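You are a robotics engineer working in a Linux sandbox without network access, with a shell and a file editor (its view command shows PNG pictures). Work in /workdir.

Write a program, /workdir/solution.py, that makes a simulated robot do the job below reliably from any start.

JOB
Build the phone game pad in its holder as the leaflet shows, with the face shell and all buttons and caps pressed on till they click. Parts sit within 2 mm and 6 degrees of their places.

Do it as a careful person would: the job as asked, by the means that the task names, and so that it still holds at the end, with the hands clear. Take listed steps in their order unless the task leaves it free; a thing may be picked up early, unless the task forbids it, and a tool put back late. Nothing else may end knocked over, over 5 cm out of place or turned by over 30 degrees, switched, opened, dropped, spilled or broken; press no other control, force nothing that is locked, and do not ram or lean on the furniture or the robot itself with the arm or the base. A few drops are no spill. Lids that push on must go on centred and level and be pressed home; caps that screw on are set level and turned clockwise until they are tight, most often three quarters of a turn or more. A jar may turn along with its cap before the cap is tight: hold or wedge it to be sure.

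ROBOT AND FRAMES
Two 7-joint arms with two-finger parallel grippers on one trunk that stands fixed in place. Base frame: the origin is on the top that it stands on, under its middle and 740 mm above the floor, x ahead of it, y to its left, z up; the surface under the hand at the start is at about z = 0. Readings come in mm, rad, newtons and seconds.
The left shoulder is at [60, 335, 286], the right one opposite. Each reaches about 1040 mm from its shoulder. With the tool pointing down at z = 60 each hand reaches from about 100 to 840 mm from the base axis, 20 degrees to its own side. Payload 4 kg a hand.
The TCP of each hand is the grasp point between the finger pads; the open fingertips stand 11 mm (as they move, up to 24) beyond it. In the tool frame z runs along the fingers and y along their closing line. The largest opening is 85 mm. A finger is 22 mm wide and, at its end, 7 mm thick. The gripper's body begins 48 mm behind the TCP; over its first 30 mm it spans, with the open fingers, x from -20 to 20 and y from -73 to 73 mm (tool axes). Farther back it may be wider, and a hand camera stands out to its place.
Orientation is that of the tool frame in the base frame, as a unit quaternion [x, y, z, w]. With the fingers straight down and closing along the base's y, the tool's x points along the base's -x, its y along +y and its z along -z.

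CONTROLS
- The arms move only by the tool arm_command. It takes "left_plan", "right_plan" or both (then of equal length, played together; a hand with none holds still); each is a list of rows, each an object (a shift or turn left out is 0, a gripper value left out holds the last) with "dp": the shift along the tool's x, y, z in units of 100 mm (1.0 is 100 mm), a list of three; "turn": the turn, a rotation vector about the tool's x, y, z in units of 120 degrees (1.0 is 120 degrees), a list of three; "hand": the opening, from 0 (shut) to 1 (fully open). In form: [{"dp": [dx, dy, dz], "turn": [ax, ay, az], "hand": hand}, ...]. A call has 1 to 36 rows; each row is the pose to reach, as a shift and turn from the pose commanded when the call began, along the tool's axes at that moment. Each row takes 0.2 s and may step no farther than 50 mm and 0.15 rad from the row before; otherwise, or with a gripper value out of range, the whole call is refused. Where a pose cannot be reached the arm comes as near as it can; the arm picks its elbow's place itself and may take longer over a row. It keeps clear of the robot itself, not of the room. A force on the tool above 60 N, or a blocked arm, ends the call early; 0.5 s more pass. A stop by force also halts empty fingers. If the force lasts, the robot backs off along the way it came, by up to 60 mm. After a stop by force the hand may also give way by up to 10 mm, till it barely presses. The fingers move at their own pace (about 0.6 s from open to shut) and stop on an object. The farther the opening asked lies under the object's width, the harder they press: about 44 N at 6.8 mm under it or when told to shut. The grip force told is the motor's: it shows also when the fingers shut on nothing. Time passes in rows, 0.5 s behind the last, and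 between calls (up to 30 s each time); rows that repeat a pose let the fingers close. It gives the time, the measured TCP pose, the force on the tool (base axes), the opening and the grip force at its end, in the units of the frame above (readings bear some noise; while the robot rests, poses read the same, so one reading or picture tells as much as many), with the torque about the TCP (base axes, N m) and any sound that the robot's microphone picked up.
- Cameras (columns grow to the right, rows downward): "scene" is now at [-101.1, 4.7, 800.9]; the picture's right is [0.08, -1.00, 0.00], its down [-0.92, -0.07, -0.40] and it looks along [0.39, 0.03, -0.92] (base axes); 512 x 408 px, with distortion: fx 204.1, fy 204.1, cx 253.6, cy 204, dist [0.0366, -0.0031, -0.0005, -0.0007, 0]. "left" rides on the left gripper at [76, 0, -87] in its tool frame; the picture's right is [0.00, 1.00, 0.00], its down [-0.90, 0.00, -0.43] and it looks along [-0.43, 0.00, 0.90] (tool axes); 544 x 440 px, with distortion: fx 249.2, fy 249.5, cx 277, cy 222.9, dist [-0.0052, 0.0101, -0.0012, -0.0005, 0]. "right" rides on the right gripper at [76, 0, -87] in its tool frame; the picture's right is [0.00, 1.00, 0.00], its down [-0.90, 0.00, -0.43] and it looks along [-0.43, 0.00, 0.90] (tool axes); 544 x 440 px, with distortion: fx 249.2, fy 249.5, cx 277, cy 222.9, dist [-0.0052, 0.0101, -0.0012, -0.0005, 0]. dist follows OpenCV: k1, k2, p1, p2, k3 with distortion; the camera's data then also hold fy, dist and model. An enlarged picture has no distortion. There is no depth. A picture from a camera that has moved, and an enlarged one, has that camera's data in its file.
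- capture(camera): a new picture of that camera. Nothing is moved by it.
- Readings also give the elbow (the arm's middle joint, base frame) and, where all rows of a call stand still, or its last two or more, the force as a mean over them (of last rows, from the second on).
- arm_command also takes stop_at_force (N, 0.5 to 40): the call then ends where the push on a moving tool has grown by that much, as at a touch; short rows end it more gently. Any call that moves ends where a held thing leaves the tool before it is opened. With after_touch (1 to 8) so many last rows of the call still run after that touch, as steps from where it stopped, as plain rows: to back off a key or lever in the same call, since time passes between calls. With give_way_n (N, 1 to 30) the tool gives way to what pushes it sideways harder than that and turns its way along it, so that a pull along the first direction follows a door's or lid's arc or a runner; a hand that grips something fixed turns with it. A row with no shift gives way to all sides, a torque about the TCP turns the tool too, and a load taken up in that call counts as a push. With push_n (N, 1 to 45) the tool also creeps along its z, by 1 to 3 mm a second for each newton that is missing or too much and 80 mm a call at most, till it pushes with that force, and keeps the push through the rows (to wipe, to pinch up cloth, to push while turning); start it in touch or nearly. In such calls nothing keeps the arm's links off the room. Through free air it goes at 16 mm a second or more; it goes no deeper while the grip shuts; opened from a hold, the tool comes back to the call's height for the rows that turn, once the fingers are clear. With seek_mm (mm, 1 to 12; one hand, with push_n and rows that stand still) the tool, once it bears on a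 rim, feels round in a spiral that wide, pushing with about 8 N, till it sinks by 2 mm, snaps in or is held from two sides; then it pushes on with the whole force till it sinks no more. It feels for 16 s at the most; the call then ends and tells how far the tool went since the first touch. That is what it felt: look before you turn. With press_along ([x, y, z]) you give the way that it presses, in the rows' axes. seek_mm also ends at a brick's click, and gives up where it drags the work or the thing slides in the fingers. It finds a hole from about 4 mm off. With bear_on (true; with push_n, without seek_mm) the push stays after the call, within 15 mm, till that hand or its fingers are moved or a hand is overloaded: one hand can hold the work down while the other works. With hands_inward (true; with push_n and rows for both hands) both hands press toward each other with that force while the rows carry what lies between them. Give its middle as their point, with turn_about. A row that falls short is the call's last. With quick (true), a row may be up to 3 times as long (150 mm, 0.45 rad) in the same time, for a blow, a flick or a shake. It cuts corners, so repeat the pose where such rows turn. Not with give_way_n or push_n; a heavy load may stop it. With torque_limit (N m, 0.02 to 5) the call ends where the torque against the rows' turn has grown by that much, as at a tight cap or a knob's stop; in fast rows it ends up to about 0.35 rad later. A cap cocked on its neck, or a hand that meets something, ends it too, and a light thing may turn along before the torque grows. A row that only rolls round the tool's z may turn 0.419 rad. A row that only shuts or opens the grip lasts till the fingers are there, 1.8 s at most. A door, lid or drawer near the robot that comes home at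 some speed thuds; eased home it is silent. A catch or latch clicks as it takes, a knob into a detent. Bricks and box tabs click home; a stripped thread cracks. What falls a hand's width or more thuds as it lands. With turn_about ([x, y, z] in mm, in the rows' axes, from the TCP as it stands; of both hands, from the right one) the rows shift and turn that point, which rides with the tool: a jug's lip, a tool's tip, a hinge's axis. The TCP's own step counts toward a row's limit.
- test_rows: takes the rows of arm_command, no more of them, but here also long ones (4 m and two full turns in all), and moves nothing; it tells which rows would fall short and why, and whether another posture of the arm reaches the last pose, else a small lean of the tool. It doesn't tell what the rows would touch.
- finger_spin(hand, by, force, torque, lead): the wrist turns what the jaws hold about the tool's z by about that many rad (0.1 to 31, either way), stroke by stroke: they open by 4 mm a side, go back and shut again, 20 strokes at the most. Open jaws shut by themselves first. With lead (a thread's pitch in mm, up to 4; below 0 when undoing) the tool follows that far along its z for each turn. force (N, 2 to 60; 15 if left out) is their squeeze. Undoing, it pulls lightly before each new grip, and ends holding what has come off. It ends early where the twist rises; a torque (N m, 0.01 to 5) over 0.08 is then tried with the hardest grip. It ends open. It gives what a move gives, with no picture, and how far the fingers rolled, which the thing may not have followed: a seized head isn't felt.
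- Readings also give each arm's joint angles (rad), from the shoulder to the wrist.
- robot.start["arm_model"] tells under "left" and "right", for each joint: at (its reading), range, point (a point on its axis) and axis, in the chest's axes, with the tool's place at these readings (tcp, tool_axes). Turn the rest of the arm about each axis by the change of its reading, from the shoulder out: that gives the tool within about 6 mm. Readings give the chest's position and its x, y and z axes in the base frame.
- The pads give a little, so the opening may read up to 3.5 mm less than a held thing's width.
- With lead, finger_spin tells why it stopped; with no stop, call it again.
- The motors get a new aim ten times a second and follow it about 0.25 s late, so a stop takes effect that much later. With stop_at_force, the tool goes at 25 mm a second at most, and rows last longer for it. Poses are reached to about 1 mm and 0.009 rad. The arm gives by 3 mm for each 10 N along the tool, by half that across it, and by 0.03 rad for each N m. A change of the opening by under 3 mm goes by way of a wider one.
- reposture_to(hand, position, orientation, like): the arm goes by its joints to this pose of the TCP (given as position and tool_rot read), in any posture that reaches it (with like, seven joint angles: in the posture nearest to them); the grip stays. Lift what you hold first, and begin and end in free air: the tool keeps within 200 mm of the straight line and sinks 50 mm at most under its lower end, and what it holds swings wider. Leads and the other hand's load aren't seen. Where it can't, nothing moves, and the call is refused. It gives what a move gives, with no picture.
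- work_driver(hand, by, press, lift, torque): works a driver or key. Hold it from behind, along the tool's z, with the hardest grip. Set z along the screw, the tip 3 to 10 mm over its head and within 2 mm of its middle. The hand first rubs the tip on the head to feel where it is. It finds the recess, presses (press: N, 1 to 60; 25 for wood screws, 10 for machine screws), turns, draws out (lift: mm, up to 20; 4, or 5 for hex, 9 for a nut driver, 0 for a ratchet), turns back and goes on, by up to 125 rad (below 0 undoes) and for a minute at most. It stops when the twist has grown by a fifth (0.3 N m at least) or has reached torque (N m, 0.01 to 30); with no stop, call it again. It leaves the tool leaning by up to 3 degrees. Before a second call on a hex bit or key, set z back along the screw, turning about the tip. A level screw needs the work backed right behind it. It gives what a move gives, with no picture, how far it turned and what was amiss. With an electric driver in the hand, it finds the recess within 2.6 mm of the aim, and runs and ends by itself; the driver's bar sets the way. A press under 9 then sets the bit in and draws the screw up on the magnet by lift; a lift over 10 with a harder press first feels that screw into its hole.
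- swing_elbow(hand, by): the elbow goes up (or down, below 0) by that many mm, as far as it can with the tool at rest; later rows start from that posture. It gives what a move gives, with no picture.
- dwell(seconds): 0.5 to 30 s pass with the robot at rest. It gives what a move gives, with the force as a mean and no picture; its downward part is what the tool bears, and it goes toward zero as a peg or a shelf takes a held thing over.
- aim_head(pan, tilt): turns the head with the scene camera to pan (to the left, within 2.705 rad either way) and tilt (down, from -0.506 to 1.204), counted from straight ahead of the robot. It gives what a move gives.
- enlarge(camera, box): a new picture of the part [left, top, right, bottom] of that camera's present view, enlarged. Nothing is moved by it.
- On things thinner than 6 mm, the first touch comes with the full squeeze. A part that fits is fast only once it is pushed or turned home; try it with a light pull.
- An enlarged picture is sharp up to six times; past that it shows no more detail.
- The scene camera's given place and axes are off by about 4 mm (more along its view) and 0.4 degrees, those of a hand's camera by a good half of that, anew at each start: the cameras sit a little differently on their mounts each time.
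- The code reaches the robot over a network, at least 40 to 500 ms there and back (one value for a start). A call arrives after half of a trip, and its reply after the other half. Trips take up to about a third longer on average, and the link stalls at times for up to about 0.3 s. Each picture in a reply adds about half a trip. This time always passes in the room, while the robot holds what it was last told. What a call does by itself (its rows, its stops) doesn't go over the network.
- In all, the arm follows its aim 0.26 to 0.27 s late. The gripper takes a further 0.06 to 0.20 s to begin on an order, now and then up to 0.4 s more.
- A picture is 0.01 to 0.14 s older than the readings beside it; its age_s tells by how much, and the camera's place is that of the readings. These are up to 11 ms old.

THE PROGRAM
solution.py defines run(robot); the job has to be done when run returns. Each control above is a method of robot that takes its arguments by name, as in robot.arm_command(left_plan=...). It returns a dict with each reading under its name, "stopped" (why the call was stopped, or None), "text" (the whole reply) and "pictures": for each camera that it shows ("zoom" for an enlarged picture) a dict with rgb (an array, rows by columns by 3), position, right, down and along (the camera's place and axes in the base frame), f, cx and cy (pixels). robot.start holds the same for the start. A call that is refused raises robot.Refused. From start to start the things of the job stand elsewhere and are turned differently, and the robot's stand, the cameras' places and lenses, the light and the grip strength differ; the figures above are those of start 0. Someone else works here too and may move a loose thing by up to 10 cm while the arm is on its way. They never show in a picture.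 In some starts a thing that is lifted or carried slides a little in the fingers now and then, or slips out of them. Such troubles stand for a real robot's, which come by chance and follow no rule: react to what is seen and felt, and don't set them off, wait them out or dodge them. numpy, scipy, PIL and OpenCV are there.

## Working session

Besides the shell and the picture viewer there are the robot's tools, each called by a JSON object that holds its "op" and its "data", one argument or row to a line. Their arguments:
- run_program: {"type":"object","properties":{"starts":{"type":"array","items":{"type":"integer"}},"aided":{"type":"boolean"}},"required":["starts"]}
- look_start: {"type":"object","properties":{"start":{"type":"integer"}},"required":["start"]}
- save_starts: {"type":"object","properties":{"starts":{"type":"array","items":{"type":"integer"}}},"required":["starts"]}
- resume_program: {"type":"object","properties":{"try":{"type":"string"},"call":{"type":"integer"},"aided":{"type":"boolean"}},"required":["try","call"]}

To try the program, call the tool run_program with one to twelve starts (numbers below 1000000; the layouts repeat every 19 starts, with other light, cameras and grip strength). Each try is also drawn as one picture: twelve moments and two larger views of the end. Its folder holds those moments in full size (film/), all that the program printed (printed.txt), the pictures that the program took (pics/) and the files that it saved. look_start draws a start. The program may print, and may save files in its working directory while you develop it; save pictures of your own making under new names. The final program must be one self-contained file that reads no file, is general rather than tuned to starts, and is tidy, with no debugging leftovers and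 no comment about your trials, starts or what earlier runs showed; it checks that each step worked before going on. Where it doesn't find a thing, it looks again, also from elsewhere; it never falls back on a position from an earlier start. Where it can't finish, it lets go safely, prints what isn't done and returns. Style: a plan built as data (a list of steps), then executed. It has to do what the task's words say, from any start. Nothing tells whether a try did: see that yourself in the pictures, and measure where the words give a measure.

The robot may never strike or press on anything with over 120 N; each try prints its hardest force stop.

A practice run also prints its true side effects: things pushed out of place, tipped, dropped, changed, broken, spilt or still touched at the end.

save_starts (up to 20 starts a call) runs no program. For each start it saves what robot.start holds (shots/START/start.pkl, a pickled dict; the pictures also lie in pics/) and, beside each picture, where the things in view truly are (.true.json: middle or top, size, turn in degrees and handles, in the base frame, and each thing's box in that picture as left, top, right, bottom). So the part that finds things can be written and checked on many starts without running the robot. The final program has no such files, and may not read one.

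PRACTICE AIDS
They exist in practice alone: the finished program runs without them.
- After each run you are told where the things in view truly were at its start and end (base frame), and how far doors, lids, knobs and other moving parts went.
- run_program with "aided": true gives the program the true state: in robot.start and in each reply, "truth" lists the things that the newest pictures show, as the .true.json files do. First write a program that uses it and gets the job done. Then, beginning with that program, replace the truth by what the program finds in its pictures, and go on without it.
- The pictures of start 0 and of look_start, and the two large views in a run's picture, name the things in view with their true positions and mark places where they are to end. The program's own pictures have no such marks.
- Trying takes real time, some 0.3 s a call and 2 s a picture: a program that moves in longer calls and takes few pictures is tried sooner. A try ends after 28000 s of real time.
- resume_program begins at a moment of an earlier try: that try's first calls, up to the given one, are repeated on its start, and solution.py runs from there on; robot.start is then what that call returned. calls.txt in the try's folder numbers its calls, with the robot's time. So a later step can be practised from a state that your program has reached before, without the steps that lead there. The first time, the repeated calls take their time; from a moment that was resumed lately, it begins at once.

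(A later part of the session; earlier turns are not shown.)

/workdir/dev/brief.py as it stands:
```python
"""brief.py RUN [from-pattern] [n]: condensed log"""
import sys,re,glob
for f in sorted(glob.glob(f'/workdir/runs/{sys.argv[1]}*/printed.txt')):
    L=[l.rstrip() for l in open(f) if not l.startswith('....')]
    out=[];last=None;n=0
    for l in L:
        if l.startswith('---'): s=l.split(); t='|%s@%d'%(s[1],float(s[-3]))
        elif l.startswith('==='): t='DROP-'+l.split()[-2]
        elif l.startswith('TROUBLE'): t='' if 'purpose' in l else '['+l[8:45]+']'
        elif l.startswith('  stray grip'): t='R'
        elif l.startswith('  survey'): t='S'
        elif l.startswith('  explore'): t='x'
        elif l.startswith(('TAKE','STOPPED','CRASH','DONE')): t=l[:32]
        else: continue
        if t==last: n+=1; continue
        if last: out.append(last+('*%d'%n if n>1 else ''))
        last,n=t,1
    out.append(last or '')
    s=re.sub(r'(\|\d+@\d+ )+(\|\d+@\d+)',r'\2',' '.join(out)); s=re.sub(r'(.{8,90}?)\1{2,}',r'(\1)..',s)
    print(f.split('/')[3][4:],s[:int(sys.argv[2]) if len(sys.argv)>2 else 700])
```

{"op": "run_program", "data": {
  "starts": [200,201,202,203,204,205,206,207,208,209,210,211],
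  "aided": true
}}

```text
start 200: the program ran to its end; ended at 2017 s after 1067 calls; force stops 0; side effects: none; picture: runs/022_start200/film.png
truly, at the start (base frame, mm): lower shell middle [595.0, 412.0, 9.0], turned 139.0 degrees; pad battery middle [224.0, 213.0, 4.0], turned -92.0 degrees; circuit board middle [418.0, 286.0, 14.0], turned -83.0 degrees; rumble motor middle [275.0, 184.0, 5.0], turned 173.0 degrees; stick module middle [442.0, 151.0, 8.0], turned -56.0 degrees; contact rubber middle [419.0, 465.0, 14.0], turned -90.0 degrees; rumble motor middle [219.0, 295.0, 5.0], turned -52.0 degrees; stick module middle [379.0, 519.0, 8.0], turned -115.0 degrees; contact rubber middle [418.0, 401.0, 14.0], turned -90.0 degrees; face shell middle [161.0, -122.0, 8.0], turned 148.0 degrees; shoulder bar middle [261.0, -213.0, 6.0], turned -89.0 degrees; thumb cap middle [455.0, -255.0, 7.0], turned 106.0 degrees; shoulder bar middle [471.0, -156.0, 6.0], turned 156.0 degrees; thumb cap middle [434.0, -166.0, 7.0], turned 3.0 degrees; direction cross middle [442.0, -405.0, 7.0], turned -120.0 degrees; home button middle [339.0, -110.0, 6.0], turned -101.0 degrees
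truly, at the end (base frame, mm): lower shell middle [302.0, 38.0, 21.0], turned -90.0 degrees; circuit board middle [303.0, 37.0, 28.0], turned -90.0 degrees; stick module middle [291.0, 54.0, 35.0], turned -90.0 degrees; contact rubber middle [301.0, -8.0, 29.0], turned -105.0 degrees; stick module middle [291.0, 21.0, 35.0], turned -90.0 degrees; contact rubber middle [301.0, 83.0, 29.0], turned -77.0 degrees; face shell middle [302.0, 38.0, 31.0], turned -90.0 degrees; shoulder bar middle [325.0, 72.0, 38.0], turned -89.0 degrees; thumb cap middle [291.0, 21.0, 43.0], turned 107.0 degrees; shoulder bar middle [325.0, 4.0, 38.0], turned 91.0 degrees; thumb cap middle [291.0, 54.0, 43.0], turned 5.0 degrees; direction cross middle [300.0, 84.0, 39.0], turned -179.0 degrees; home button middle [316.0, 38.0, 38.0], turned -89.0 degrees; play button middle [289.0, -8.0, 38.0], turned 42.0 degrees; play button middle [301.0, 3.0, 38.0], turned 28.0 degrees; rubber rest middle [419.0, 435.0, 6.0], turned -90.0 degrees
1  0.27 -0.2 ]
  in hand 144 [-1.42  0.35 -0.  ] share 1.00 width 17.80
  over seat [ -0.04   0.08 -12.1    0.     0.     0.05]
  >> {'heard': 'snap'}
  in seat True [ 0.7  -0.34  0.8   0.    0.    0.05] [-0.1 -0.9  2.4] deep 0.10
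  press 8 [ 0.36 -0.67 -0.2 ] [-0.3  0.1  2.1]
  placed 145 [0.2  0.03 0.  ] 1.00
--- 19 thumb cap 1974.5 call 1040
  grip left [ 457.26 -256.54   32.3 ] -75.00 opening 28 hold [ 0.    0.   32.3   0.    0.    0.26]
  recognise thumb cap [np.float32(1.0)]
  inspect 146 thumb cap [ 454.84 -254.5     0.  ] 0.00 moved 3.16 share 1.00
  at grip False [-1.06 -1.07 -0.5   0.07  0.09 -0.2 ] [0.  0.2 0.2]
  shut 18.20 20.1 [-1.06 -1.07 -0.4   0.23  0.11 -0.2 ]
  in hand 147 [-0.97  0.39 -0.  ] share 1.00 width 18.20
  over seat [ -0.27   0.18 -10.5   -0.23   0.46  -0.04]
  >> {'heard': 'snap'}
  in seat False [0.18 0.41 1.2  0.   0.   0.12] [-0.1  0.5  6.7] deep -0.40
  press 8 [ 1.83  0.02 -0.4 ] [ 0.4 -0.6  1.6]
  placed 148 [ 0.75 -0.66  0.  ] 1.00
DONE 2017.0 []
............................................................................................................................................................................................................................................................................................................................................................................................................................................................................................................................................................................................................................................................................................................................................................................................................................................................................................................................................................................................................................................................................................................................................................................................................................................................................................................................................................................................................................................................................................................................................................

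start 201: the program ran to its end; ended at 2655 s after 1356 calls; force stops 0; side effects: none; picture: runs/022_start201/film.png
truly, at the start (base frame, mm): lower shell middle [418.0, 55.0, 9.0], turned 113.0 degrees; pad battery middle [229.0, 377.0, 4.0], turned 140.0 degrees; circuit board middle [433.0, 382.0, 14.0], turned -89.0 degrees; rumble motor middle [438.0, 264.0, 5.0], turned 128.0 degrees; contact rubber middle [480.0, 565.0, 14.0], turned -57.0 degrees; rumble motor middle [360.0, 353.0, 5.0], turned 133.0 degrees; contact rubber middle [516.0, 512.0, 14.0], turned -57.0 degrees; face shell middle [131.0, -80.0, 8.0], turned 20.0 degrees; shoulder bar middle [382.0, -234.0, 6.0], turned 50.0 degrees; thumb cap middle [456.0, -121.0, 7.0], turned 29.0 degrees; shoulder bar middle [495.0, -112.0, 6.0], turned -60.0 degrees; direction cross middle [487.0, -53.0, 7.0], turned -87.0 degrees; play button middle [321.0, -239.0, 6.0], turned 109.0 degrees; play button middle [401.0, -274.0, 6.0], turned 98.0 degrees; play button middle [298.0, -206.0, 6.0], turned -123.0 degrees; rubber rest middle [497.0, 540.0, 6.0], turned -57.0 degrees
truly, at the end (base frame, mm): lower shell middle [302.0, 139.0, 21.0], turned -90.0 degrees; circuit board middle [303.0, 139.0, 28.0], turned -90.0 degrees; rumble motor middle [303.0, 183.0, 19.0], turned -90.0 degrees; contact rubber middle [301.0, 185.0, 29.0], turned -115.0 degrees; rumble motor middle [302.0, 95.0, 19.0], turned -90.0 degrees; contact rubber middle [300.0, 93.0, 29.0], turned -69.0 degrees; face shell middle [302.0, 139.0, 31.0], turned -90.0 degrees; shoulder bar middle [325.0, 105.0, 38.0], turned 90.0 degrees; thumb cap middle [291.0, 123.0, 43.0], turned 74.0 degrees; thumb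 cap middle [291.0, 155.0, 43.0], turned 167.0 degrees; direction cross middle [300.0, 185.0, 39.0], turned -90.0 degrees; home button middle [316.0, 139.0, 38.0], turned -89.0 degrees; play button middle [312.0, 93.0, 38.0], turned 19.0 degrees; play button middle [300.0, 81.0, 38.0], turned 73.0 degrees; play button middle [289.0, 93.0, 38.0], turned 136.0 degrees; play button middle [300.0, 104.0, 38.0], turned -72.0 degrees
0.10
  press 8 [ 0.66  0.17 -0.4 ] [-1.7  0.7  2.4]
  placed 207 [0.48 0.23 0.  ] 0.82
--- 19 thumb cap 2601.8 call 1320
  grip right [ 460.01 -128.17   32.3 ] 45.00 opening 28 hold [ 0.    0.   32.3  -0.   -0.   -3.14]
  recognise thumb cap [np.float32(0.87)]
  inspect 208 thumb cap [ 456.02 -121.47    0.  ] 0.00 moved 7.80 share 0.87
  grip right [ 456.02 -121.47   32.3 ] 45.00 opening 28 hold [ 0.    0.   32.3  -0.   -0.   -3.14]
  recognise thumb cap [np.float32(0.91)]
  inspect 209 thumb cap [ 455.76 -121.49    0.  ] 0.00 moved 0.27 share 0.91
  at grip False [ 0.24  0.11  0.4  -0.04 -0.51 -0.03] [ 1.3 -0.2 -0.8]
  shut 17.50 19.9 [ 0.17  0.18  0.2  -0.04 -0.51 -0.03]
  in hand 210 [-0.42  0.86  0.  ] share 0.67 width 17.50
  over seat [  0.27   0.21 -10.6   -0.24  -0.08  -0.01]
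  >> {'heard': 'snap'}
  in seat False [-0.23 -0.09  0.2  -0.24 -0.08 -0.01] [-1.7 -1.7  6.2] deep 0.20
  press 8 [ 0.34  0.11 -0.5 ] [-1.1  0.2  2.6]
  placed 211 [-0.02  0.85 -0.  ] 0.69
DONE 2655.0 []
............................................................................................................................................................................................................................................................................................................................................................................................................................................................................................................................................................................................................................................................................................................................................................................................................................................................................................................................................................................................................................................................................................................................................................................................................................................................................................................................................................................................................................................................................................................................................................

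start 202: the program ran to its end; ended at 2748 s after 1583 calls; force stops 0; side effects: none; picture: runs/022_start202/film.png
truly, at the start (base frame, mm): lower shell middle [178.0, 225.0, 9.0], turned -72.0 degrees; pad battery middle [416.0, -77.0, 4.0], turned 153.0 degrees; circuit board middle [367.0, 229.0, 14.0], turned -85.0 degrees; rumble motor middle [375.0, 487.0, 5.0], turned 8.0 degrees; stick module middle [452.0, 121.0, 8.0], turned -8.0 degrees; contact rubber middle [501.0, 407.0, 14.0], turned -91.0 degrees; stick module middle [258.0, 240.0, 8.0], turned -170.0 degrees; contact rubber middle [500.0, 343.0, 14.0], turned -91.0 degrees; face shell middle [120.0, 16.0, 8.0], turned -101.0 degrees; shoulder bar middle [271.0, -272.0, 6.0], turned -74.0 degrees; thumb cap middle [389.0, -284.0, 7.0], turned -48.0 degrees; thumb cap middle [553.0, -337.0, 7.0], turned 168.0 degrees; direction cross middle [196.0, -65.0, 7.0], turned 52.0 degrees; home button middle [539.0, -300.0, 6.0], turned 135.0 degrees; play button middle [325.0, -111.0, 6.0], turned 53.0 degrees; play button middle [422.0, -195.0, 6.0], turned 36.0 degrees
truly, at the end (base frame, mm): lower shell middle [302.0, 38.0, 21.0], turned -90.0 degrees; pad battery middle [303.0, 39.0, 18.0], turned -90.0 degrees; circuit board middle [302.0, 39.0, 28.0], turned -90.0 degrees; rumble motor middle [302.0, -5.0, 19.0], turned -90.0 degrees; stick module middle [291.0, 55.0, 35.0], turned 0.0 degrees; contact rubber middle [300.0, -7.0, 29.0], turned -171.0 degrees; contact rubber middle [300.0, 85.0, 29.0], turned -76.0 degrees; face shell middle [302.0, 38.0, 31.0], turned -90.0 degrees; thumb cap middle [420.0, -249.0, 7.0], turned -48.0 degrees; thumb cap middle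 [553.0, -337.0, 7.0], turned 168.0 degrees; direction cross middle [300.0, 84.0, 39.0], turned 0.0 degrees; rubber rest middle [500.0, 377.0, 6.0], turned -91.0 degrees; compact case middle [304.0, -773.0, 4.0], turned -92.0 degrees; board rest middle [367.0, 230.0, 6.0], turned 5.0 degrees
 -0.3 -0.1]
  shut 11.00 0.0 [ 0.46 -0.04  0.2   0.1   0.06 -0.1 ]
TROUBLE the fingers did not get the thumb cap
  survey: missing []
  gather [1.3] 1.30
  attitude [1.09 0.98 0.97 0.63 0.63]
  candidate 196 3 thumb cap 23.00 [ 419.84 -248.41   -0.45] tilt 0.84 rating 0.98
     truth [420.0, -249.0, 7.0] tilt 180
  grip right [ 419.84 -248.41   32.3 ] -89.14 opening 28 hold [ 0.    0.   32.3   0.    0.    0.26]
  recognise thumb cap [np.float32(0.77)]
  inspect 199 thumb cap [ 420.06 -251.93    0.  ] -119.14 moved 3.53 share 0.77
  at grip False [-0.32 -0.55  0.2   0.08 -0.08  0.13] [-0.3  0.7  0.2]
  shut 10.80 0.1 [-0.62 -0.55  0.3   0.08  0.4   0.21]
TROUBLE the fingers did not get the thumb cap
  survey: missing []
  gather [1.32] 1.32
  attitude [1.09 0.98 0.98 0.63 0.63]
  candidate 200 3 thumb cap 23.00 [ 419.87 -248.47   -0.33] tilt 1.38 rating 0.98
     truth [420.0, -249.0, 7.0] tilt 180
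STOPPED the thumb cap does not come to its place
DONE 2747.7 ['thumb cap', 'thumb cap']
............................................................................................................................................................................................................................................................................................................................................................................................................................................................................................................................................................................................................................................................................................................................................................................................................................................................................................................................................................................................................................................................................................................................................................................................................................................................................................................................................................................................................................................................................................................................................................

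start 203: the program ran to its end; ended at 2397 s after 873 calls; force stops 0; side effects: none; picture: runs/022_start203/film.png
truly, at the start (base frame, mm): lower shell middle [303.0, 517.0, 9.0], turned 12.0 degrees; pad battery middle [146.0, 330.0, 4.0], turned 2.0 degrees; circuit board middle [423.0, 205.0, 14.0], turned -60.0 degrees; rumble motor middle [303.0, 334.0, 5.0], turned -23.0 degrees; stick module middle [354.0, 447.0, 8.0], turned -156.0 degrees; contact rubber middle [487.0, 377.0, 14.0], turned -120.0 degrees; rumble motor middle [621.0, 350.0, 5.0], turned -170.0 degrees; stick module middle [403.0, 339.0, 8.0], turned -170.0 degrees; contact rubber middle [455.0, 322.0, 14.0], turned -120.0 degrees; face shell middle [156.0, -26.0, 8.0], turned -48.0 degrees; shoulder bar middle [481.0, -254.0, 6.0], turned 171.0 degrees; thumb cap middle [289.0, -117.0, 7.0], turned 79.0 degrees; thumb cap middle [128.0, -286.0, 7.0], turned 97.0 degrees; direction cross middle [401.0, 62.0, 7.0], turned 72.0 degrees; home button middle [348.0, -98.0, 6.0], turned 140.0 degrees; play button middle [485.0, -87.0, 6.0], turned 139.0 degrees
truly, at the end (base frame, mm): lower shell middle [302.0, 38.0, 21.0], turned -90.0 degrees; circuit board middle [302.0, 38.0, 28.0], turned -90.0 degrees; rumble motor middle [302.0, 83.0, 19.0], turned -90.0 degrees; stick module middle [290.0, 21.0, 35.0], turned 90.0 degrees; contact rubber middle [300.0, -8.0, 29.0], turned -104.0 degrees; rumble motor middle [302.0, -6.0, 19.0], turned -90.0 degrees; stick module middle [290.0, 54.0, 35.0], turned 90.0 degrees; contact rubber middle [300.0, 84.0, 29.0], turned -75.0 degrees; face shell middle [302.0, 38.0, 31.0], turned -90.0 degrees; shoulder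 bar middle [325.0, 4.0, 38.0], turned -91.0 degrees; thumb cap middle [128.0, -286.0, 7.0], turned 97.0 degrees; direction cross middle [401.0, 62.0, 7.0], turned 72.0 degrees; play button middle [312.0, -8.0, 38.0], turned 96.0 degrees; play button middle [355.0, -476.0, 6.0], turned 31.0 degrees; play button middle [289.0, -7.0, 38.0], turned 73.0 degrees; play button middle [300.0, 4.0, 38.0], turned 13.0 degrees
ating 0.72
  candidate 145 3 pink button 19.00 [288.39  -7.63  40.23] tilt 54.98 rating 0.71
     truth [312.0, -8.0, 38.0] tilt 0
TROUBLE no hand can get at the pink button
  gather [1.19] 1.19
  attitude [0.95 0.69 0.67 0.63 0.63]
  attitude [0.96 0.69 0.66 0.62 0.63]
  candidate 148 3 pink button 19.00 [289.11  -7.23  40.59] tilt 46.58 rating 0.69
  candidate 148 3 pink button 19.00 [289.06  -7.33  40.54] tilt 46.89 rating 0.69
     truth [312.0, -8.0, 38.0] tilt 0
TROUBLE no hand can get at the pink button
  gather [1.15] 1.15
  attitude [0.96 0.7  0.67 0.6  0.6 ]
  attitude [0.96 0.7  0.67 0.6  0.6 ]
  candidate 151 3 pink button 19.00 [288.8   -7.45  40.22] tilt 49.98 rating 0.70
  candidate 151 3 pink button 19.00 [288.86  -7.45  40.34] tilt 48.14 rating 0.70
     truth [312.0, -8.0, 38.0] tilt 0
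TROUBLE no hand can get at the pink button
STOPPED the pink button does not come to its place
DONE 2397.3 ['pink button', 'yellow button', 'direction cross', 'thumb cap', 'thumb cap']
............................................................................................................................................................................................................................................................................................................................................................................................................................................................................................................................................................................................................................................................................................................................................................................................................................................................................................................................................................................................................................................................................................................................................................................................................................................................................................................................................................................................................................................................................................................................................................

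start 204: the program ran to its end; ended at 2280 s after 1141 calls; force stops 0; side effects: none; picture: runs/022_start204/film.png
truly, at the start (base frame, mm): lower shell middle [433.0, -86.0, 9.0], turned -70.0 degrees; pad battery middle [195.0, 281.0, 4.0], turned -20.0 degrees; circuit board middle [411.0, 115.0, 14.0], turned -65.0 degrees; rumble motor middle [446.0, 270.0, 5.0], turned 16.0 degrees; stick module middle [63.0, 106.0, 8.0], turned -94.0 degrees; contact rubber middle [326.0, 338.0, 14.0], turned -102.0 degrees; rumble motor middle [312.0, 201.0, 5.0], turned -34.0 degrees; stick module middle [498.0, 90.0, 8.0], turned 46.0 degrees; contact rubber middle [312.0, 276.0, 14.0], turned -102.0 degrees; face shell middle [214.0, -297.0, 8.0], turned 173.0 degrees; shoulder bar middle [402.0, -512.0, 6.0], turned 170.0 degrees; thumb cap middle [323.0, -429.0, 7.0], turned -82.0 degrees; shoulder bar middle [326.0, -244.0, 6.0], turned -14.0 degrees; thumb cap middle [211.0, -410.0, 7.0], turned 99.0 degrees; direction cross middle [420.0, -422.0, 7.0], turned 47.0 degrees; home button middle [334.0, -562.0, 6.0], turned 72.0 degrees
truly, at the end (base frame, mm): lower shell middle [303.0, -61.0, 21.0], turned -90.0 degrees; circuit board middle [303.0, -62.0, 28.0], turned -90.0 degrees; rumble motor middle [303.0, -106.0, 19.0], turned -90.0 degrees; contact rubber middle [300.0, -108.0, 29.0], turned -103.0 degrees; rumble motor middle [303.0, -17.0, 19.0], turned -90.0 degrees; stick module middle [291.0, -45.0, 35.0], turned 0.0 degrees; contact rubber middle [301.0, -16.0, 29.0], turned -72.0 degrees; face shell middle [303.0, -61.0, 31.0], turned -90.0 degrees; shoulder bar middle [325.0, -96.0, 38.0], turned -90.0 degrees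; thumb cap middle [291.0, -45.0, 43.0], turned -24.0 degrees; shoulder bar middle [325.0, -28.0, 38.0], turned 90.0 degrees; thumb cap middle [291.0, -78.0, 43.0], turned 112.0 degrees; direction cross middle [301.0, -15.0, 39.0], turned 90.0 degrees; home button middle [317.0, -62.0, 38.0], turned 90.0 degrees; play button middle [312.0, -107.0, 38.0], turned -173.0 degrees; play button middle [300.0, -119.0, 38.0], turned 49.0 degrees
ise thumb cap [np.float32(0.75)]
  inspect 153 thumb cap [ 210.27 -409.78    0.  ] 0.00 moved 1.51 share 0.75
  at grip False [ 0.33 -0.32  0.24 -0.05 -0.18 -0.15] [-0.1 -0.5  0.1]
  shut 17.50 17.2 [ 0.41 -0.27 -0.3   0.01  0.16 -0.05]
  set down [ 239.5 -236.5    0. ] tilt 0.00 lean 15.00 fall 0.00
  on mat [-0.26 -0.92  0.2 ] [0.5 0.8 0. ]
  grip left [ 239.22 -237.38   32.3 ] -74.95 opening 28 hold [ 0.    0.   32.3   0.    0.    0.52]
  recognise thumb cap [np.float32(1.0)]
  inspect 154 thumb cap [ 239.41 -237.56    0.  ] 0.05 moved 0.26 share 1.00
  at grip False [ 0.02 -0.29 -0.1   0.16  0.02 -0.06] [-0.3 -0.1 -0.1]
  shut 18.30 23.8 [-0.01 -0.2   0.    0.16  0.02 -0.06]
  in hand 155 [-1.4   0.16  0.  ] share 1.00 width 18.30
  over seat [  0.21   0.23 -10.8    0.06   0.1    0.13]
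  >> {'heard': 'snap'}
  in seat False [-0.06  0.3   1.4  -0.1   0.06 -0.12] [0.  0.3 6.6] deep 0.00
  press 8 [ 0.5  -0.87 -0.1 ] [0.4 0.8 1.4]
  placed 156 [-0.64  0.34 -0.  ] 0.97
DONE 2280.1 []
............................................................................................................................................................................................................................................................................................................................................................................................................................................................................................................................................................................................................................................................................................................................................................................................................................................................................................................................................................................................................................................................................................................................................................................................................................................................................................................................................................................................................................................................................................................................................................

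start 205: the program ran to its end; ended at 1868 s after 1093 calls; force stops 0; side effects: none; picture: runs/022_start205/film.png
truly, at the start (base frame, mm): lower shell middle [346.0, 367.0, 9.0], turned 106.0 degrees; pad battery middle [470.0, 17.0, 4.0], turned 170.0 degrees; circuit board middle [414.0, 163.0, 14.0], turned -66.0 degrees; contact rubber middle [489.0, 355.0, 14.0], turned -93.0 degrees; rumble motor middle [326.0, 199.0, 5.0], turned 9.0 degrees; stick module middle [414.0, -53.0, 8.0], turned -25.0 degrees; contact rubber middle [486.0, 291.0, 14.0], turned -93.0 degrees; face shell middle [165.0, -208.0, 8.0], turned -46.0 degrees; shoulder bar middle [484.0, -402.0, 6.0], turned 16.0 degrees; thumb cap middle [543.0, -357.0, 7.0], turned 93.0 degrees; thumb cap middle [433.0, -336.0, 7.0], turned -65.0 degrees; direction cross middle [375.0, 5.0, 7.0], turned 119.0 degrees; play button middle [256.0, -322.0, 6.0], turned -139.0 degrees; play button middle [339.0, 70.0, 6.0], turned 67.0 degrees; play button middle [336.0, -297.0, 6.0], turned -63.0 degrees; play button middle [486.0, -25.0, 6.0], turned 62.0 degrees
truly, at the end (base frame, mm): lower shell middle [303.0, -61.0, 21.0], turned -90.0 degrees; pad battery middle [303.0, -61.0, 18.0], turned -90.0 degrees; circuit board middle [303.0, -61.0, 28.0], turned -90.0 degrees; contact rubber middle [300.0, -107.0, 29.0], turned -127.0 degrees; rumble motor middle [302.0, -106.0, 19.0], turned -90.0 degrees; stick module middle [291.0, -44.0, 35.0], turned 1.0 degrees; contact rubber middle [301.0, -16.0, 29.0], turned -143.0 degrees; face shell middle [303.0, -61.0, 31.0], turned -90.0 degrees; shoulder bar middle [325.0, -95.0, 38.0], turned 90.0 degrees; thumb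 cap middle [291.0, -77.0, 43.0], turned 155.0 degrees; thumb cap middle [291.0, -44.0, 43.0], turned -5.0 degrees; direction cross middle [300.0, -15.0, 39.0], turned 0.0 degrees; home button middle [317.0, -61.0, 38.0], turned 90.0 degrees; play button middle [312.0, -107.0, 38.0], turned -133.0 degrees; play button middle [301.0, -119.0, 38.0], turned 47.0 degrees; play button middle [289.0, -107.0, 38.0], turned -35.0 degrees
5  0.27]
  in hand 139 [-0.54  0.55  0.  ] share 0.69 width 18.10
  over seat [ -0.21   0.18 -10.5    0.     0.    -0.23]
  >> {'heard': 'snap'}
  in seat False [ 0.49 -0.23  0.2  -0.06  0.22 -0.37] [-0.2 -0.2  4.8] deep 0.10
  press 8 [ 1.09 -1.64 -0.2 ] [0.2 0.1 1.4]
  placed 140 [-0.52  0.73 -0.  ] 0.90
--- 19 thumb cap 1822.7 call 1061
  grip right [ 547.63 -359.92   32.3 ] 30.00 opening 28 hold [ 0.    0.   32.3  -0.   -0.   -3.14]
  recognise thumb cap [np.float32(1.0)]
  inspect 141 thumb cap [ 542.65 -356.91    0.  ] 0.00 moved 5.82 share 1.00
  at grip False [ 0.27  0.84 -0.5   0.11  0.03 -0.27] [0.5 0.3 0.5]
  shut 17.90 19.1 [ 0.27  0.84 -0.5   0.11  0.03  0.34]
  in hand 142 [-1.25  0.4  -0.  ] share 1.00 width 17.90
  over seat [  0.29  -0.1  -11.4   -0.08  -0.24  -0.27]
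  >> {'heard': 'snap'}
  in seat True [ 0.19  0.5   0.8  -0.08 -0.08 -0.1 ] [-0.6  0.3  1.8] deep -0.50
  press 8 [ 0.56 -0.3  -0.3 ] [-0.8 -1.3  2.2]
  placed 143 [-0.13  1.08 -0.  ] 0.94
DONE 1867.5 []
............................................................................................................................................................................................................................................................................................................................................................................................................................................................................................................................................................................................................................................................................................................................................................................................................................................................................................................................................................................................................................................................................................................................................................................................................................................................................................................................................................................................................................................................................................................................................................

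start 206: the program ran to its end; ended at 2856 s after 1278 calls; force stops 0; side effects: none; picture: runs/022_start206/film.png
truly, at the start (base frame, mm): lower shell middle [395.0, 248.0, 9.0], turned 58.0 degrees; pad battery middle [299.0, 661.0, 4.0], turned 159.0 degrees; circuit board middle [374.0, 436.0, 14.0], turned -78.0 degrees; stick module middle [273.0, 591.0, 8.0], turned 40.0 degrees; contact rubber middle [387.0, 633.0, 14.0], turned -85.0 degrees; rumble motor middle [572.0, 451.0, 5.0], turned 32.0 degrees; stick module middle [15.0, 479.0, 8.0], turned 151.0 degrees; contact rubber middle [392.0, 570.0, 14.0], turned -85.0 degrees; face shell middle [26.0, 136.0, 8.0], turned 71.0 degrees; shoulder bar middle [520.0, -78.0, 6.0], turned 98.0 degrees; thumb cap middle [303.0, 5.0, 7.0], turned 5.0 degrees; thumb cap middle [251.0, -267.0, 7.0], turned -173.0 degrees; direction cross middle [232.0, -115.0, 7.0], turned 102.0 degrees; home button middle [334.0, 60.0, 6.0], turned -44.0 degrees; play button middle [320.0, -46.0, 6.0], turned -48.0 degrees; play button middle [233.0, 50.0, 6.0], turned 110.0 degrees
truly, at the end (base frame, mm): lower shell middle [252.0, 188.0, 21.0], turned -90.0 degrees; pad battery middle [252.0, 189.0, 18.0], turned -90.0 degrees; circuit board middle [251.0, 188.0, 28.0], turned -90.0 degrees; stick module middle [239.0, 172.0, 35.0], turned -91.0 degrees; contact rubber middle [249.0, 142.0, 29.0], turned -148.0 degrees; rumble motor middle [252.0, 145.0, 19.0], turned -90.0 degrees; stick module middle [239.0, 205.0, 35.0], turned 90.0 degrees; contact rubber middle [250.0, 234.0, 29.0], turned -68.0 degrees; face shell middle [252.0, 188.0, 31.0], turned -90.0 degrees; thumb cap middle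 [239.0, 205.0, 43.0], turned 77.0 degrees; shoulder bar middle [274.0, 154.0, 38.0], turned -89.0 degrees; thumb cap middle [239.0, 172.0, 43.0], turned -146.0 degrees; direction cross middle [249.0, 234.0, 39.0], turned 90.0 degrees; home button middle [266.0, 188.0, 38.0], turned 90.0 degrees; play button middle [238.0, 142.0, 38.0], turned 72.0 degrees; play button middle [250.0, 154.0, 38.0], turned 71.0 degrees
0.01]
  in hand 161 [-0.98  0.5  -0.  ] share 0.88 width 17.80
  over seat [ -0.3   -0.59 -11.2    0.1    0.06   0.14]
  >> {'heard': 'snap'}
  in seat False [ 0.24 -0.45  1.1  -0.11  0.2   0.24] [ 0.4 -0.8  4.6] deep 0.30
  press 8 [ 0.09 -0.33 -0.3 ] [-0.4  0.4  1.4]
  placed 162 [-0.35 -0.54 -0.  ] 0.75
--- 19 thumb cap 2791.6 call 1244
  grip left [ 251.88 -268.46   32.3 ] -75.00 opening 28 hold [ 0.    0.   32.3   0.    0.    0.79]
  recognise thumb cap [np.float32(1.0)]
  inspect 163 thumb cap [ 251.1 -266.9    0. ] 0.00 moved 1.75 share 1.00
  at grip False [-0.03  0.1  -0.7   0.37  0.29  0.05] [-0.4 -0.7 -0.4]
  shut 17.70 22.2 [-0.1  -0.03 -0.7   0.37  0.29  0.05]
  in hand 164 [-1.44  0.02 -0.  ] share 1.00 width 17.70
  over seat [ -0.39  -0.56 -11.8   -0.04  -0.11  -0.27]
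  >> {'heard': 'snap'}
  in seat True [-0.32 -0.35  0.5   0.3   0.12  0.24] [-0.4  0.4  1.8] deep -0.70
  press 8 [ 0.29 -0.77 -0.2 ] [-0.5  0.1  2.1]
  placed 165 [-0.4  -0.68  0.  ] 0.79
DONE 2855.6 []
............................................................................................................................................................................................................................................................................................................................................................................................................................................................................................................................................................................................................................................................................................................................................................................................................................................................................................................................................................................................................................................................................................................................................................................................................................................................................................................................................................................................................................................................................................................................................................

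start 207: the program ran to its end; ended at 1994 s after 910 calls; force stops 0; side effects: none; picture: runs/022_start207/film.png
truly, at the start (base frame, mm): lower shell middle [265.0, 206.0, 9.0], turned 118.0 degrees; pad battery middle [291.0, 475.0, 4.0], turned -122.0 degrees; circuit board middle [463.0, 171.0, 14.0], turned -85.0 degrees; rumble motor middle [372.0, 191.0, 5.0], turned 116.0 degrees; stick module middle [266.0, 370.0, 8.0], turned 140.0 degrees; contact rubber middle [410.0, 356.0, 14.0], turned -65.0 degrees; rumble motor middle [532.0, 350.0, 5.0], turned 45.0 degrees; stick module middle [175.0, 192.0, 8.0], turned 168.0 degrees; contact rubber middle [437.0, 298.0, 14.0], turned -65.0 degrees; face shell middle [163.0, -149.0, 8.0], turned -3.0 degrees; shoulder bar middle [154.0, -324.0, 6.0], turned 78.0 degrees; thumb cap middle [401.0, 143.0, 7.0], turned -75.0 degrees; shoulder bar middle [394.0, -38.0, 6.0], turned -86.0 degrees; thumb cap middle [224.0, -224.0, 7.0], turned -171.0 degrees; direction cross middle [402.0, -94.0, 7.0], turned 63.0 degrees; home button middle [398.0, -414.0, 6.0], turned 107.0 degrees
truly, at the end (base frame, mm): lower shell middle [302.0, 38.0, 21.0], turned -90.0 degrees; pad battery middle [302.0, 38.0, 18.0], turned -90.0 degrees; circuit board middle [303.0, 38.0, 28.0], turned -90.0 degrees; rumble motor middle [302.0, 82.0, 19.0], turned -90.0 degrees; stick module middle [290.0, 21.0, 35.0], turned 180.0 degrees; contact rubber middle [300.0, -8.0, 29.0], turned -111.0 degrees; rumble motor middle [303.0, -6.0, 19.0], turned -91.0 degrees; contact rubber middle [301.0, 83.0, 29.0], turned -81.0 degrees; face shell middle [302.0, 38.0, 31.0], turned -90.0 degrees; shoulder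 bar middle [325.0, 4.0, 38.0], turned 90.0 degrees; thumb cap middle [291.0, 54.0, 43.0], turned -90.0 degrees; shoulder bar middle [325.0, 72.0, 38.0], turned -91.0 degrees; thumb cap middle [290.0, 21.0, 43.0], turned -148.0 degrees; direction cross middle [301.0, 84.0, 39.0], turned 90.0 degrees; home button middle [316.0, 38.0, 38.0], turned -91.0 degrees; play button middle [289.0, -8.0, 38.0], turned -170.0 degrees
.57] 1.57
  attitude [1.07 1.02 1.02 0.78 0.78]
  candidate 123 3 thumb cap 125 [ 217.6  -223.47    6.98] tilt 1.64 rating 1.02
     truth [217.0, -224.0, 7.0] tilt 0
  gather [1.64] 1.64
  attitude [1.08 0.89 0.89 0.69 0.68]
  candidate 126 3 thumb cap 23.00 [ 217.74 -223.25    7.35] tilt 6.13 rating 0.89
     truth [217.0, -224.0, 7.0] tilt 0
  grip left [ 217.74 -223.25   32.3 ] -75.24 opening 28 hold [ 0.    0.   32.3   0.    0.    0.52]
  recognise thumb cap [np.float32(1.0)]
  inspect 129 thumb cap [ 217.23 -223.19    0.  ] -0.24 moved 0.51 share 1.00
  at grip False [-0.17 -0.12 -0.4   0.05  0.25  0.22] [-0.9  0.  -0.8]
  shut 18.20 15.9 [-0.27  0.27 -0.1  -0.04  0.32 -0.19]
  in hand 130 [-0.55 -0.05  0.  ] share 1.00 width 18.20
  over seat [  0.09  -0.09 -11.4   -0.06  -0.1    0.3 ]
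  >> {'heard': 'snap'}
  in seat True [0.48 0.24 0.8  0.06 0.1  0.14] [-0.9  0.2  1.4] deep -0.10
  press 8 [ 0.69 -0.4  -0.5 ] [-0.7  0.4  0.9]
  placed 131 [0.01 0.23 0.  ] 1.00
DONE 1993.5 []
............................................................................................................................................................................................................................................................................................................................................................................................................................................................................................................................................................................................................................................................................................................................................................................................................................................................................................................................................................................................................................................................................................................................................................................................................................................................................................................................................................................................................................................................................................................................................................

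start 208: the program ran to its end; ended at 2285 s after 1042 calls; force stops 0; side effects: none; picture: runs/022_start208/film.png
truly, at the start (base frame, mm): lower shell middle [519.0, 534.0, 9.0], turned -109.0 degrees; pad battery middle [241.0, 427.0, 4.0], turned -11.0 degrees; circuit board middle [374.0, 224.0, 14.0], turned -101.0 degrees; rumble motor middle [180.0, 64.0, 5.0], turned 55.0 degrees; stick module middle [389.0, -60.0, 8.0], turned -13.0 degrees; contact rubber middle [419.0, 443.0, 14.0], turned -116.0 degrees; stick module middle [502.0, 334.0, 8.0], turned 94.0 degrees; contact rubber middle [391.0, 386.0, 14.0], turned -116.0 degrees; face shell middle [296.0, -165.0, 8.0], turned 101.0 degrees; shoulder bar middle [484.0, -365.0, 6.0], turned -12.0 degrees; thumb cap middle [406.0, -379.0, 7.0], turned -74.0 degrees; shoulder bar middle [429.0, -112.0, 6.0], turned -106.0 degrees; thumb cap middle [496.0, -119.0, 7.0], turned 55.0 degrees; direction cross middle [437.0, 76.0, 7.0], turned -12.0 degrees; home button middle [449.0, -231.0, 6.0], turned -85.0 degrees; play button middle [403.0, -170.0, 6.0], turned -38.0 degrees
truly, at the end (base frame, mm): lower shell middle [302.0, 39.0, 21.0], turned -90.0 degrees; circuit board middle [302.0, 39.0, 28.0], turned -90.0 degrees; stick module middle [290.0, 55.0, 35.0], turned 0.0 degrees; contact rubber middle [300.0, -7.0, 29.0], turned -99.0 degrees; stick module middle [291.0, 23.0, 35.0], turned 90.0 degrees; contact rubber middle [301.0, 85.0, 29.0], turned -71.0 degrees; face shell middle [302.0, 39.0, 31.0], turned -90.0 degrees; shoulder bar middle [325.0, 5.0, 38.0], turned -89.0 degrees; thumb cap middle [291.0, 23.0, 43.0], turned -13.0 degrees; thumb cap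 middle [290.0, 55.0, 43.0], turned 85.0 degrees; direction cross middle [300.0, 85.0, 39.0], turned 0.0 degrees; home button middle [316.0, 39.0, 38.0], turned -89.0 degrees; play button middle [312.0, -7.0, 38.0], turned 136.0 degrees; play button middle [289.0, -7.0, 38.0], turned -12.0 degrees; play button middle [301.0, 4.0, 38.0], turned -8.0 degrees; rubber rest middle [405.0, 417.0, 6.0], turned -116.0 degrees
.19 -0.18]
  in hand 140 [-1.61  0.06  0.  ] share 1.00 width 17.50
  over seat [ -0.26   0.24 -11.5    0.09   0.07   0.14]
  >> {'heard': 'snap'}
  in seat False [-0.73 -0.36  1.1   0.16 -0.02  0.14] [-0.7 -0.6  7.2] deep 0.60
  press 8 [-0.37 -0.64 -0.3 ] [-0.4  1.1  1.8]
  placed 141 [-0.38  0.27 -0.  ] 1.00
--- 19 thumb cap 2229.9 call 1012
  grip right [ 405.37 -377.5    32.3 ] -150.00 opening 28 hold [ 0.   0.  32.3  0.   0.   0. ]
  recognise thumb cap [np.float32(1.0)]
  inspect 142 thumb cap [ 406.38 -379.15    0.  ] 0.00 moved 1.93 share 1.00
  at grip False [-0.01  0.17  0.5   0.19  0.17 -0.13] [0.3 0.4 0.1]
  shut 17.20 11.8 [-0.1   0.12  0.3   0.33  0.09 -0.13]
  in hand 143 [-0.93 -0.09  0.  ] share 0.79 width 17.20
  over seat [ -0.1   -0.01 -11.3    0.16   0.    -0.14]
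  >> {'heard': 'snap'}
  in seat True [-0.5   0.29  0.1   0.    0.    0.02] [-0.5  0.   1.2] deep 0.30
  press 8 [ 0.2  -0.71  0.2 ] [-1.5 -0.6  8.1]
  placed 144 [-1.29  0.29 -0.  ] 0.90
DONE 2284.4 []
............................................................................................................................................................................................................................................................................................................................................................................................................................................................................................................................................................................................................................................................................................................................................................................................................................................................................................................................................................................................................................................................................................................................................................................................................................................................................................................................................................................................................................................................................................................................................................

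start 209: the program ran to its end; ended at 1869 s after 994 calls; force stops 0; side effects: none; picture: runs/022_start209/film.png
truly, at the start (base frame, mm): lower shell middle [148.0, 112.0, 9.0], turned -144.0 degrees; pad battery middle [462.0, 546.0, 4.0], turned -172.0 degrees; circuit board middle [366.0, 258.0, 14.0], turned -119.0 degrees; rumble motor middle [541.0, 331.0, 5.0], turned -36.0 degrees; stick module middle [484.0, -21.0, 8.0], turned -55.0 degrees; contact rubber middle [340.0, 463.0, 14.0], turned -118.0 degrees; rumble motor middle [438.0, 478.0, 5.0], turned -131.0 degrees; stick module middle [469.0, 392.0, 8.0], turned -26.0 degrees; contact rubber middle [310.0, 406.0, 14.0], turned -118.0 degrees; face shell middle [265.0, -238.0, 8.0], turned 34.0 degrees; shoulder bar middle [399.0, 89.0, 6.0], turned 78.0 degrees; shoulder bar middle [390.0, -385.0, 6.0], turned -3.0 degrees; direction cross middle [448.0, -93.0, 7.0], turned -157.0 degrees; home button middle [412.0, -47.0, 6.0], turned 139.0 degrees; play button middle [273.0, -118.0, 6.0], turned 44.0 degrees; play button middle [353.0, -363.0, 6.0], turned -5.0 degrees
truly, at the end (base frame, mm): lower shell middle [302.0, 38.0, 21.0], turned -90.0 degrees; pad battery middle [302.0, 38.0, 18.0], turned -90.0 degrees; circuit board middle [302.0, 39.0, 28.0], turned -91.0 degrees; rumble motor middle [303.0, 82.0, 19.0], turned -90.0 degrees; stick module middle [291.0, 55.0, 35.0], turned -1.0 degrees; contact rubber middle [299.0, -7.0, 29.0], turned 77.0 degrees; rumble motor middle [302.0, -6.0, 19.0], turned -90.0 degrees; stick module middle [290.0, 22.0, 35.0], turned -91.0 degrees; contact rubber middle [301.0, 84.0, 29.0], turned -118.0 degrees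; face shell middle [302.0, 38.0, 31.0], turned -90.0 degrees; shoulder bar middle [325.0, 72.0, 38.0], turned 90.0 degrees; thumb cap middle [291.0, 55.0, 43.0], turned -105.0 degrees; shoulder bar middle [324.0, 4.0, 38.0], turned 90.0 degrees; thumb cap middle [290.0, 22.0, 43.0], turned -117.0 degrees; direction cross middle [301.0, 84.0, 39.0], turned 90.0 degrees; home button middle [316.0, 38.0, 38.0], turned 90.0 degrees
cap [np.float32(0.81)]
  inspect 129 thumb cap [ 205.36 -476.7     0.  ] 0.00 moved 0.40 share 0.81
  at grip True [-0.34  0.6   0.41 -0.24  0.07 -0.08] [ 1.1 -0.1  0.9]
  shut 18.20 22.5 [-0.66  0.9  -0.02  0.03 -0.4   0.23]
  set down [ 271.5 -140.5    0. ] tilt 0.00 lean 15.00 fall 0.00
  on mat [ 0.16 -0.11  0.  ] [-0.3  0.   0.7]
  grip right [ 271.68 -140.62   32.3 ] 74.76 opening 28 hold [ 0.    0.   32.3  -0.   -0.   -3.14]
  recognise thumb cap [np.float32(0.89)]
  inspect 130 thumb cap [ 271.61 -141.36    0.  ] -0.24 moved 0.75 share 0.89
  at grip False [-0.15  0.34  1.2  -0.21  0.27 -0.03] [-0.2  0.  -0.6]
  shut 18.30 28.0 [-0.15  0.34  1.2  -0.21  0.27 -0.03]
  in hand 131 [-1.11 -0.08  0.  ] share 1.00 width 18.30
  over seat [ -0.53  -0.52 -11.1   -0.    -0.32  -0.18]
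  in seat False [ 0.57 -0.02  2.1   0.    0.   -0.18] [ 0.  -0.1  2.1] deep 1.20
  >> {'heard': 'snap'}
  press 8 [ 0.61  0.08 -0.3 ] [-0.4 -0.9  2.4]
  placed 132 [ 0.15 -0.23  0.  ] 0.75
DONE 1869.0 []
............................................................................................................................................................................................................................................................................................................................................................................................................................................................................................................................................................................................................................................................................................................................................................................................................................................................................................................................................................................................................................................................................................................................................................................................................................................................................................................................................................................................................................................................................................................................................................

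start 210: the program ran to its end; ended at 1211 s after 228 calls; force stops 0; side effects: none; picture: runs/022_start210/film.png
truly, at the start (base frame, mm): lower shell middle [54.0, 165.0, 9.0], turned -69.0 degrees; pad battery middle [421.0, 6.0, 4.0], turned 178.0 degrees; circuit board middle [383.0, 263.0, 14.0], turned -84.0 degrees; rumble motor middle [244.0, 357.0, 5.0], turned 61.0 degrees; stick module middle [178.0, 216.0, 8.0], turned -105.0 degrees; contact rubber middle [447.0, 446.0, 14.0], turned -122.0 degrees; rumble motor middle [173.0, 323.0, 5.0], turned 6.0 degrees; stick module middle [266.0, 171.0, 8.0], turned 33.0 degrees; contact rubber middle [413.0, 391.0, 14.0], turned -122.0 degrees; face shell middle [411.0, -335.0, 8.0], turned -152.0 degrees; shoulder bar middle [296.0, -329.0, 6.0], turned -99.0 degrees; thumb cap middle [309.0, -169.0, 7.0], turned -64.0 degrees; direction cross middle [78.0, -127.0, 7.0], turned -34.0 degrees; home button middle [379.0, 95.0, 6.0], turned 149.0 degrees; play button middle [344.0, -179.0, 6.0], turned -23.0 degrees; leaflet middle [576.0, 38.0, 133.0], turned -90.0 degrees
truly, at the end (base frame, mm): lower shell middle [252.0, 38.0, 21.0], turned -90.0 degrees; pad battery middle [251.0, 39.0, 18.0], turned -90.0 degrees; circuit board middle [383.0, 263.0, 14.0], turned -84.0 degrees; rumble motor middle [253.0, 100.0, 19.0], turned -89.0 degrees; stick module middle [178.0, 216.0, 8.0], turned -105.0 degrees; contact rubber middle [447.0, 446.0, 14.0], turned -122.0 degrees; rumble motor middle [173.0, 323.0, 5.0], turned 6.0 degrees; contact rubber middle [413.0, 391.0, 14.0], turned -122.0 degrees; face shell middle [411.0, -335.0, 8.0], turned -152.0 degrees; shoulder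 bar middle [296.0, -329.0, 6.0], turned -99.0 degrees; thumb cap middle [261.0, -358.0, 7.0], turned -105.0 degrees; thumb cap middle [309.0, -169.0, 7.0], turned -64.0 degrees; direction cross middle [78.0, -127.0, 7.0], turned -34.0 degrees; home button middle [379.0, 95.0, 6.0], turned 149.0 degrees; play button middle [344.0, -179.0, 6.0], turned -23.0 degrees; play button middle [273.0, -275.0, 6.0], turned -1.0 degrees
ting 0.65
  candidate 69 3 rumble motor 27.08 [245.11  99.77  18.43] tilt 179.29 rating 0.56
     truth [253.0, 100.0, 19.0] tilt 0
TROUBLE no hand can get at the rumble motor
  gather [0.83 0.57] 0.83
  attitude [0.71 0.66 0.42 0.55 0.49]
  attitude [0.61 0.57 0.48 0.44 0.4 ]
  attitude [0.7  0.66 0.43 0.56 0.49]
  candidate 72 3 rumble motor 27.08 [252.96  99.61  18.85] tilt 2.35 rating 0.66
  candidate 72 3 rumble motor 27.08 [253.06  99.68  18.63] tilt 2.47 rating 0.66
  candidate 72 3 rumble motor 27.08 [245.1   99.91  18.42] tilt 178.30 rating 0.57
     truth [253.0, 100.0, 19.0] tilt 0
TROUBLE no hand can get at the rumble motor
STOPPED no hand can get at the rumble motor
DONE 1211.1 ['battery', 'rumble motor', 'rumble motor', 'circuit board', 'contact rubber', 'contact rubber', 'stick module', 'stick module', 'face shell', 'home button', 'shoulder bar', 'shoulder bar', 'purple button', 'teal button', 'pink button', 'yellow button', 'direction cross', 'thumb cap', 'thumb cap']
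............................................................................................................................................................................................................................................................................................................................................................................................................................................................................................................................................................................................................................................................................................................................................................................................................................................................................................................................................................................................................................................................................................................................................................................................................................................................................................................................................................................................................................................................................................................................................................

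start 211: the program ran to its end; ended at 2089 s after 994 calls; force stops 0; side effects: none; picture: runs/022_start211/film.png
truly, at the start (base frame, mm): lower shell middle [315.0, 338.0, 9.0], turned 149.0 degrees; pad battery middle [416.0, 203.0, 4.0], turned -6.0 degrees; circuit board middle [447.0, 358.0, 14.0], turned -90.0 degrees; stick module middle [181.0, 179.0, 8.0], turned -162.0 degrees; contact rubber middle [566.0, 500.0, 14.0], turned -106.0 degrees; contact rubber middle [548.0, 439.0, 14.0], turned -106.0 degrees; face shell middle [133.0, 36.0, 8.0], turned -92.0 degrees; thumb cap middle [527.0, -219.0, 7.0], turned 146.0 degrees; shoulder bar middle [321.0, -48.0, 6.0], turned 95.0 degrees; thumb cap middle [365.0, -77.0, 7.0], turned 161.0 degrees; direction cross middle [205.0, 98.0, 7.0], turned -20.0 degrees; home button middle [322.0, -9.0, 6.0], turned 30.0 degrees; play button middle [418.0, -318.0, 6.0], turned -139.0 degrees; play button middle [219.0, -252.0, 6.0], turned 76.0 degrees; play button middle [490.0, -262.0, 6.0], turned -141.0 degrees; play button middle [343.0, -283.0, 6.0], turned 40.0 degrees
truly, at the end (base frame, mm): lower shell middle [302.0, 138.0, 21.0], turned -90.0 degrees; pad battery middle [302.0, 138.0, 18.0], turned -90.0 degrees; circuit board middle [303.0, 138.0, 28.0], turned -90.0 degrees; contact rubber middle [300.0, 92.0, 29.0], turned -106.0 degrees; stick module middle [291.0, 121.0, 35.0], turned 91.0 degrees; contact rubber middle [301.0, 183.0, 29.0], turned -76.0 degrees; face shell middle [302.0, 138.0, 31.0], turned -89.0 degrees; shoulder bar middle [325.0, 104.0, 38.0], turned -89.0 degrees; thumb cap middle [291.0, 121.0, 43.0], turned 56.0 degrees; thumb cap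 middle [291.0, 154.0, 43.0], turned 176.0 degrees; direction cross middle [300.0, 184.0, 39.0], turned 0.0 degrees; home button middle [316.0, 138.0, 38.0], turned 91.0 degrees; play button middle [312.0, 92.0, 38.0], turned -78.0 degrees; play button middle [301.0, 80.0, 38.0], turned 92.0 degrees; play button middle [289.0, 92.0, 38.0], turned -118.0 degrees; play button middle [301.0, 104.0, 38.0], turned 88.0 degrees
 share 0.85
  at grip False [-0.62 -0.07  0.3   0.01  0.16 -0.35] [ 0.1  0.6 -0.4]
  shut 18.00 28.1 [ 0.09 -0.02  0.5  -0.09 -0.24  0.06]
  in hand 129 [-2.42 -0.52  0.  ] share 0.97 width 18.00
TROUBLE the thumb cap has slid in the fingers
  set down [175.5 115.5   0. ] tilt 0.00 lean 0.00 fall 0.00
  on mat [ 0.2  -0.29 -1.8 ] [-0.6  0.2  0.7]
  grip left [175.67 115.25  32.3 ] 75.49 opening 28 hold [ 0.    0.   32.3  -0.   -0.   -3.14]
  recognise thumb cap [np.float32(0.82)]
  inspect 130 thumb cap [174.15 115.12   0.  ] -89.51 moved 1.52 share 0.82
  at grip False [ 0.74  0.16 -0.1   0.09  0.07 -0.22] [-0.1 -0.2  0.1]
  shut 18.00 28.2 [ 0.65  0.19 -0.4   0.09  0.07 -0.22]
  in hand 131 [-0.46 -0.53  0.  ] share 0.82 width 18.00
  over seat [  0.15  -0.27 -10.4   -0.32  -0.32  -0.31]
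  >> {'heard': 'snap'}
  in seat True [-0.35 -0.37 -0.   -0.32 -0.32 -0.31] [0.3 0.1 1.8] deep -0.40
  press 8 [-0.6  -0.38 -0.2 ] [0.  0.  2.6]
  placed 132 [ 1.16  0.24 -0.  ] 0.87
DONE 2089.0 []
............................................................................................................................................................................................................................................................................................................................................................................................................................................................................................................................................................................................................................................................................................................................................................................................................................................................................................................................................................................................................................................................................................................................................................................................................................................................................................................................................................................................................................................................................................................................................................
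```

```bash
cd /workdir; python3 dev/brief.py 022 900
```

```text
start200 |0@88 DROP-mid R |4@413 DROP-mid R |8@710 DROP-lift* R |12@1042 DROP-lift R |16@1390 DROP-lift [the part slipped out of the fingers]*2 S |17@1726 [the part slipped out of the fingers] R |19@1974 DONE 2017.0 []
start201 x |1@162 DROP-lift* |5@482 DROP-mid |6@623 [the fingers did not get the contact r] S [the fingers did not get the contact r] S [the part slipped out of the fingers] S [the fingers did not get the contact r] S [the fingers did not get the contact r] S |9@1614 DROP-mid R [something is in the way of the finger] S |13@2037 DROP-lift R*2 |17@2420 DROP-seat |19@2601 DONE 2655.0 []
start202 |0@83 [the fingers did not get the lower she] S |2@238 DROP-lift |6@482 DROP-mid |10@770 DROP-lift R*3 [the part slipped out of the fingers] R*2 |13@1284 [reposture_to was refused: it found no] |14@1340 DROP-mid R |17@1619 R |18@1822 DROP-lift( [the fingers did not get the thumb cap] S).. STOPPED the thumb cap does not c DONE 2747.7 ['thumb cap', 'thumb
start203 |1@139 [the right arm falls short]*2 S |3@299 DROP-seat R [something is in the way of the finger] R [the fingers did not get the rumble mo] R |7@788 DROP-seat |11@1033 DROP-lift* |15@1286 DROP-seat TAKE BACK False [no hand can get at the pink button]*16 STOPPED the pink button does not DONE 2397.3 ['pink button', 'yel
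start204 |0@88 DROP-mid R |1@329 [the part slipped out of the fingers] [the battery does not go in] |2@491 [the rumble motor has slid in the fing] [the part slipped out of the fingers] R |4@763 DROP-lift |8@945 DROP-mid R*2 |9@1276 [the face shell has slid in the finger] |12@1433 DROP-lift R [the part slipped out of the fingers] R*2 |16@1907 DROP-mid R |18@2136 [the thumb cap has slid in the fingers] |19@2202 DONE 2280.1 []
start205 |1@130 DROP-seat R |5@427 DROP-lift |9@667 [the fingers did not get the face shel] S DROP-seat R |10@961 [something is in the way of the finger] S [something is in the way of the finger] S |13@1194 DROP-seat R |17@1485 DROP-lift R*2 |19@1822 DONE 1867.5 []
start206 x*6 |2@275 DROP-lift* |6@669 DROP-lift R |10@1067 DROP-seat |14@1352 DROP-lift* R*12 |18@2578 DROP-mid R |19@2791 DONE 2855.6 []
start207 |3@243 DROP-lift |7@504 DROP-mid |11@877 DROP-mid [the part slipped out of the fingers] [the fingers did not get the shoulder ] S |15@1464 DROP-lift* R |19@1823 DROP-lift DONE 1993.5 []
start208 x*2 |0@132 DROP-seat R |2@428 [the fingers did not get the rumble mo] S |4@683 DROP-seat R |8@1081 DROP-mid R |12@1489 DROP-seat R |16@1871 [the left arm falls short] S DROP-lift R*2 |19@2229 DONE 2284.4 []
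start209 x*2 |1@201 DROP-lift |5@471 DROP-seat R |9@787 DROP-seat R |13@1193 DROP-mid R |17@1519 DROP-lift R |19@1783 DONE 1869.0 []
start210 x*2 |2@178 DROP-seat [no hand can get at the rumble motor]*17 STOPPED no hand can get at the r DONE 1211.1 ['battery', 'rumble 
start211 x |3@247 DROP-mid |7@528 DROP-seat R |9@823 [something is in the way of the finger] S |11@1027 DROP-mid R*2 |15@1486 DROP-lift R |19@1831 DROP-lift R [the thumb cap has slid in the fingers] DONE 2089.0 []
```

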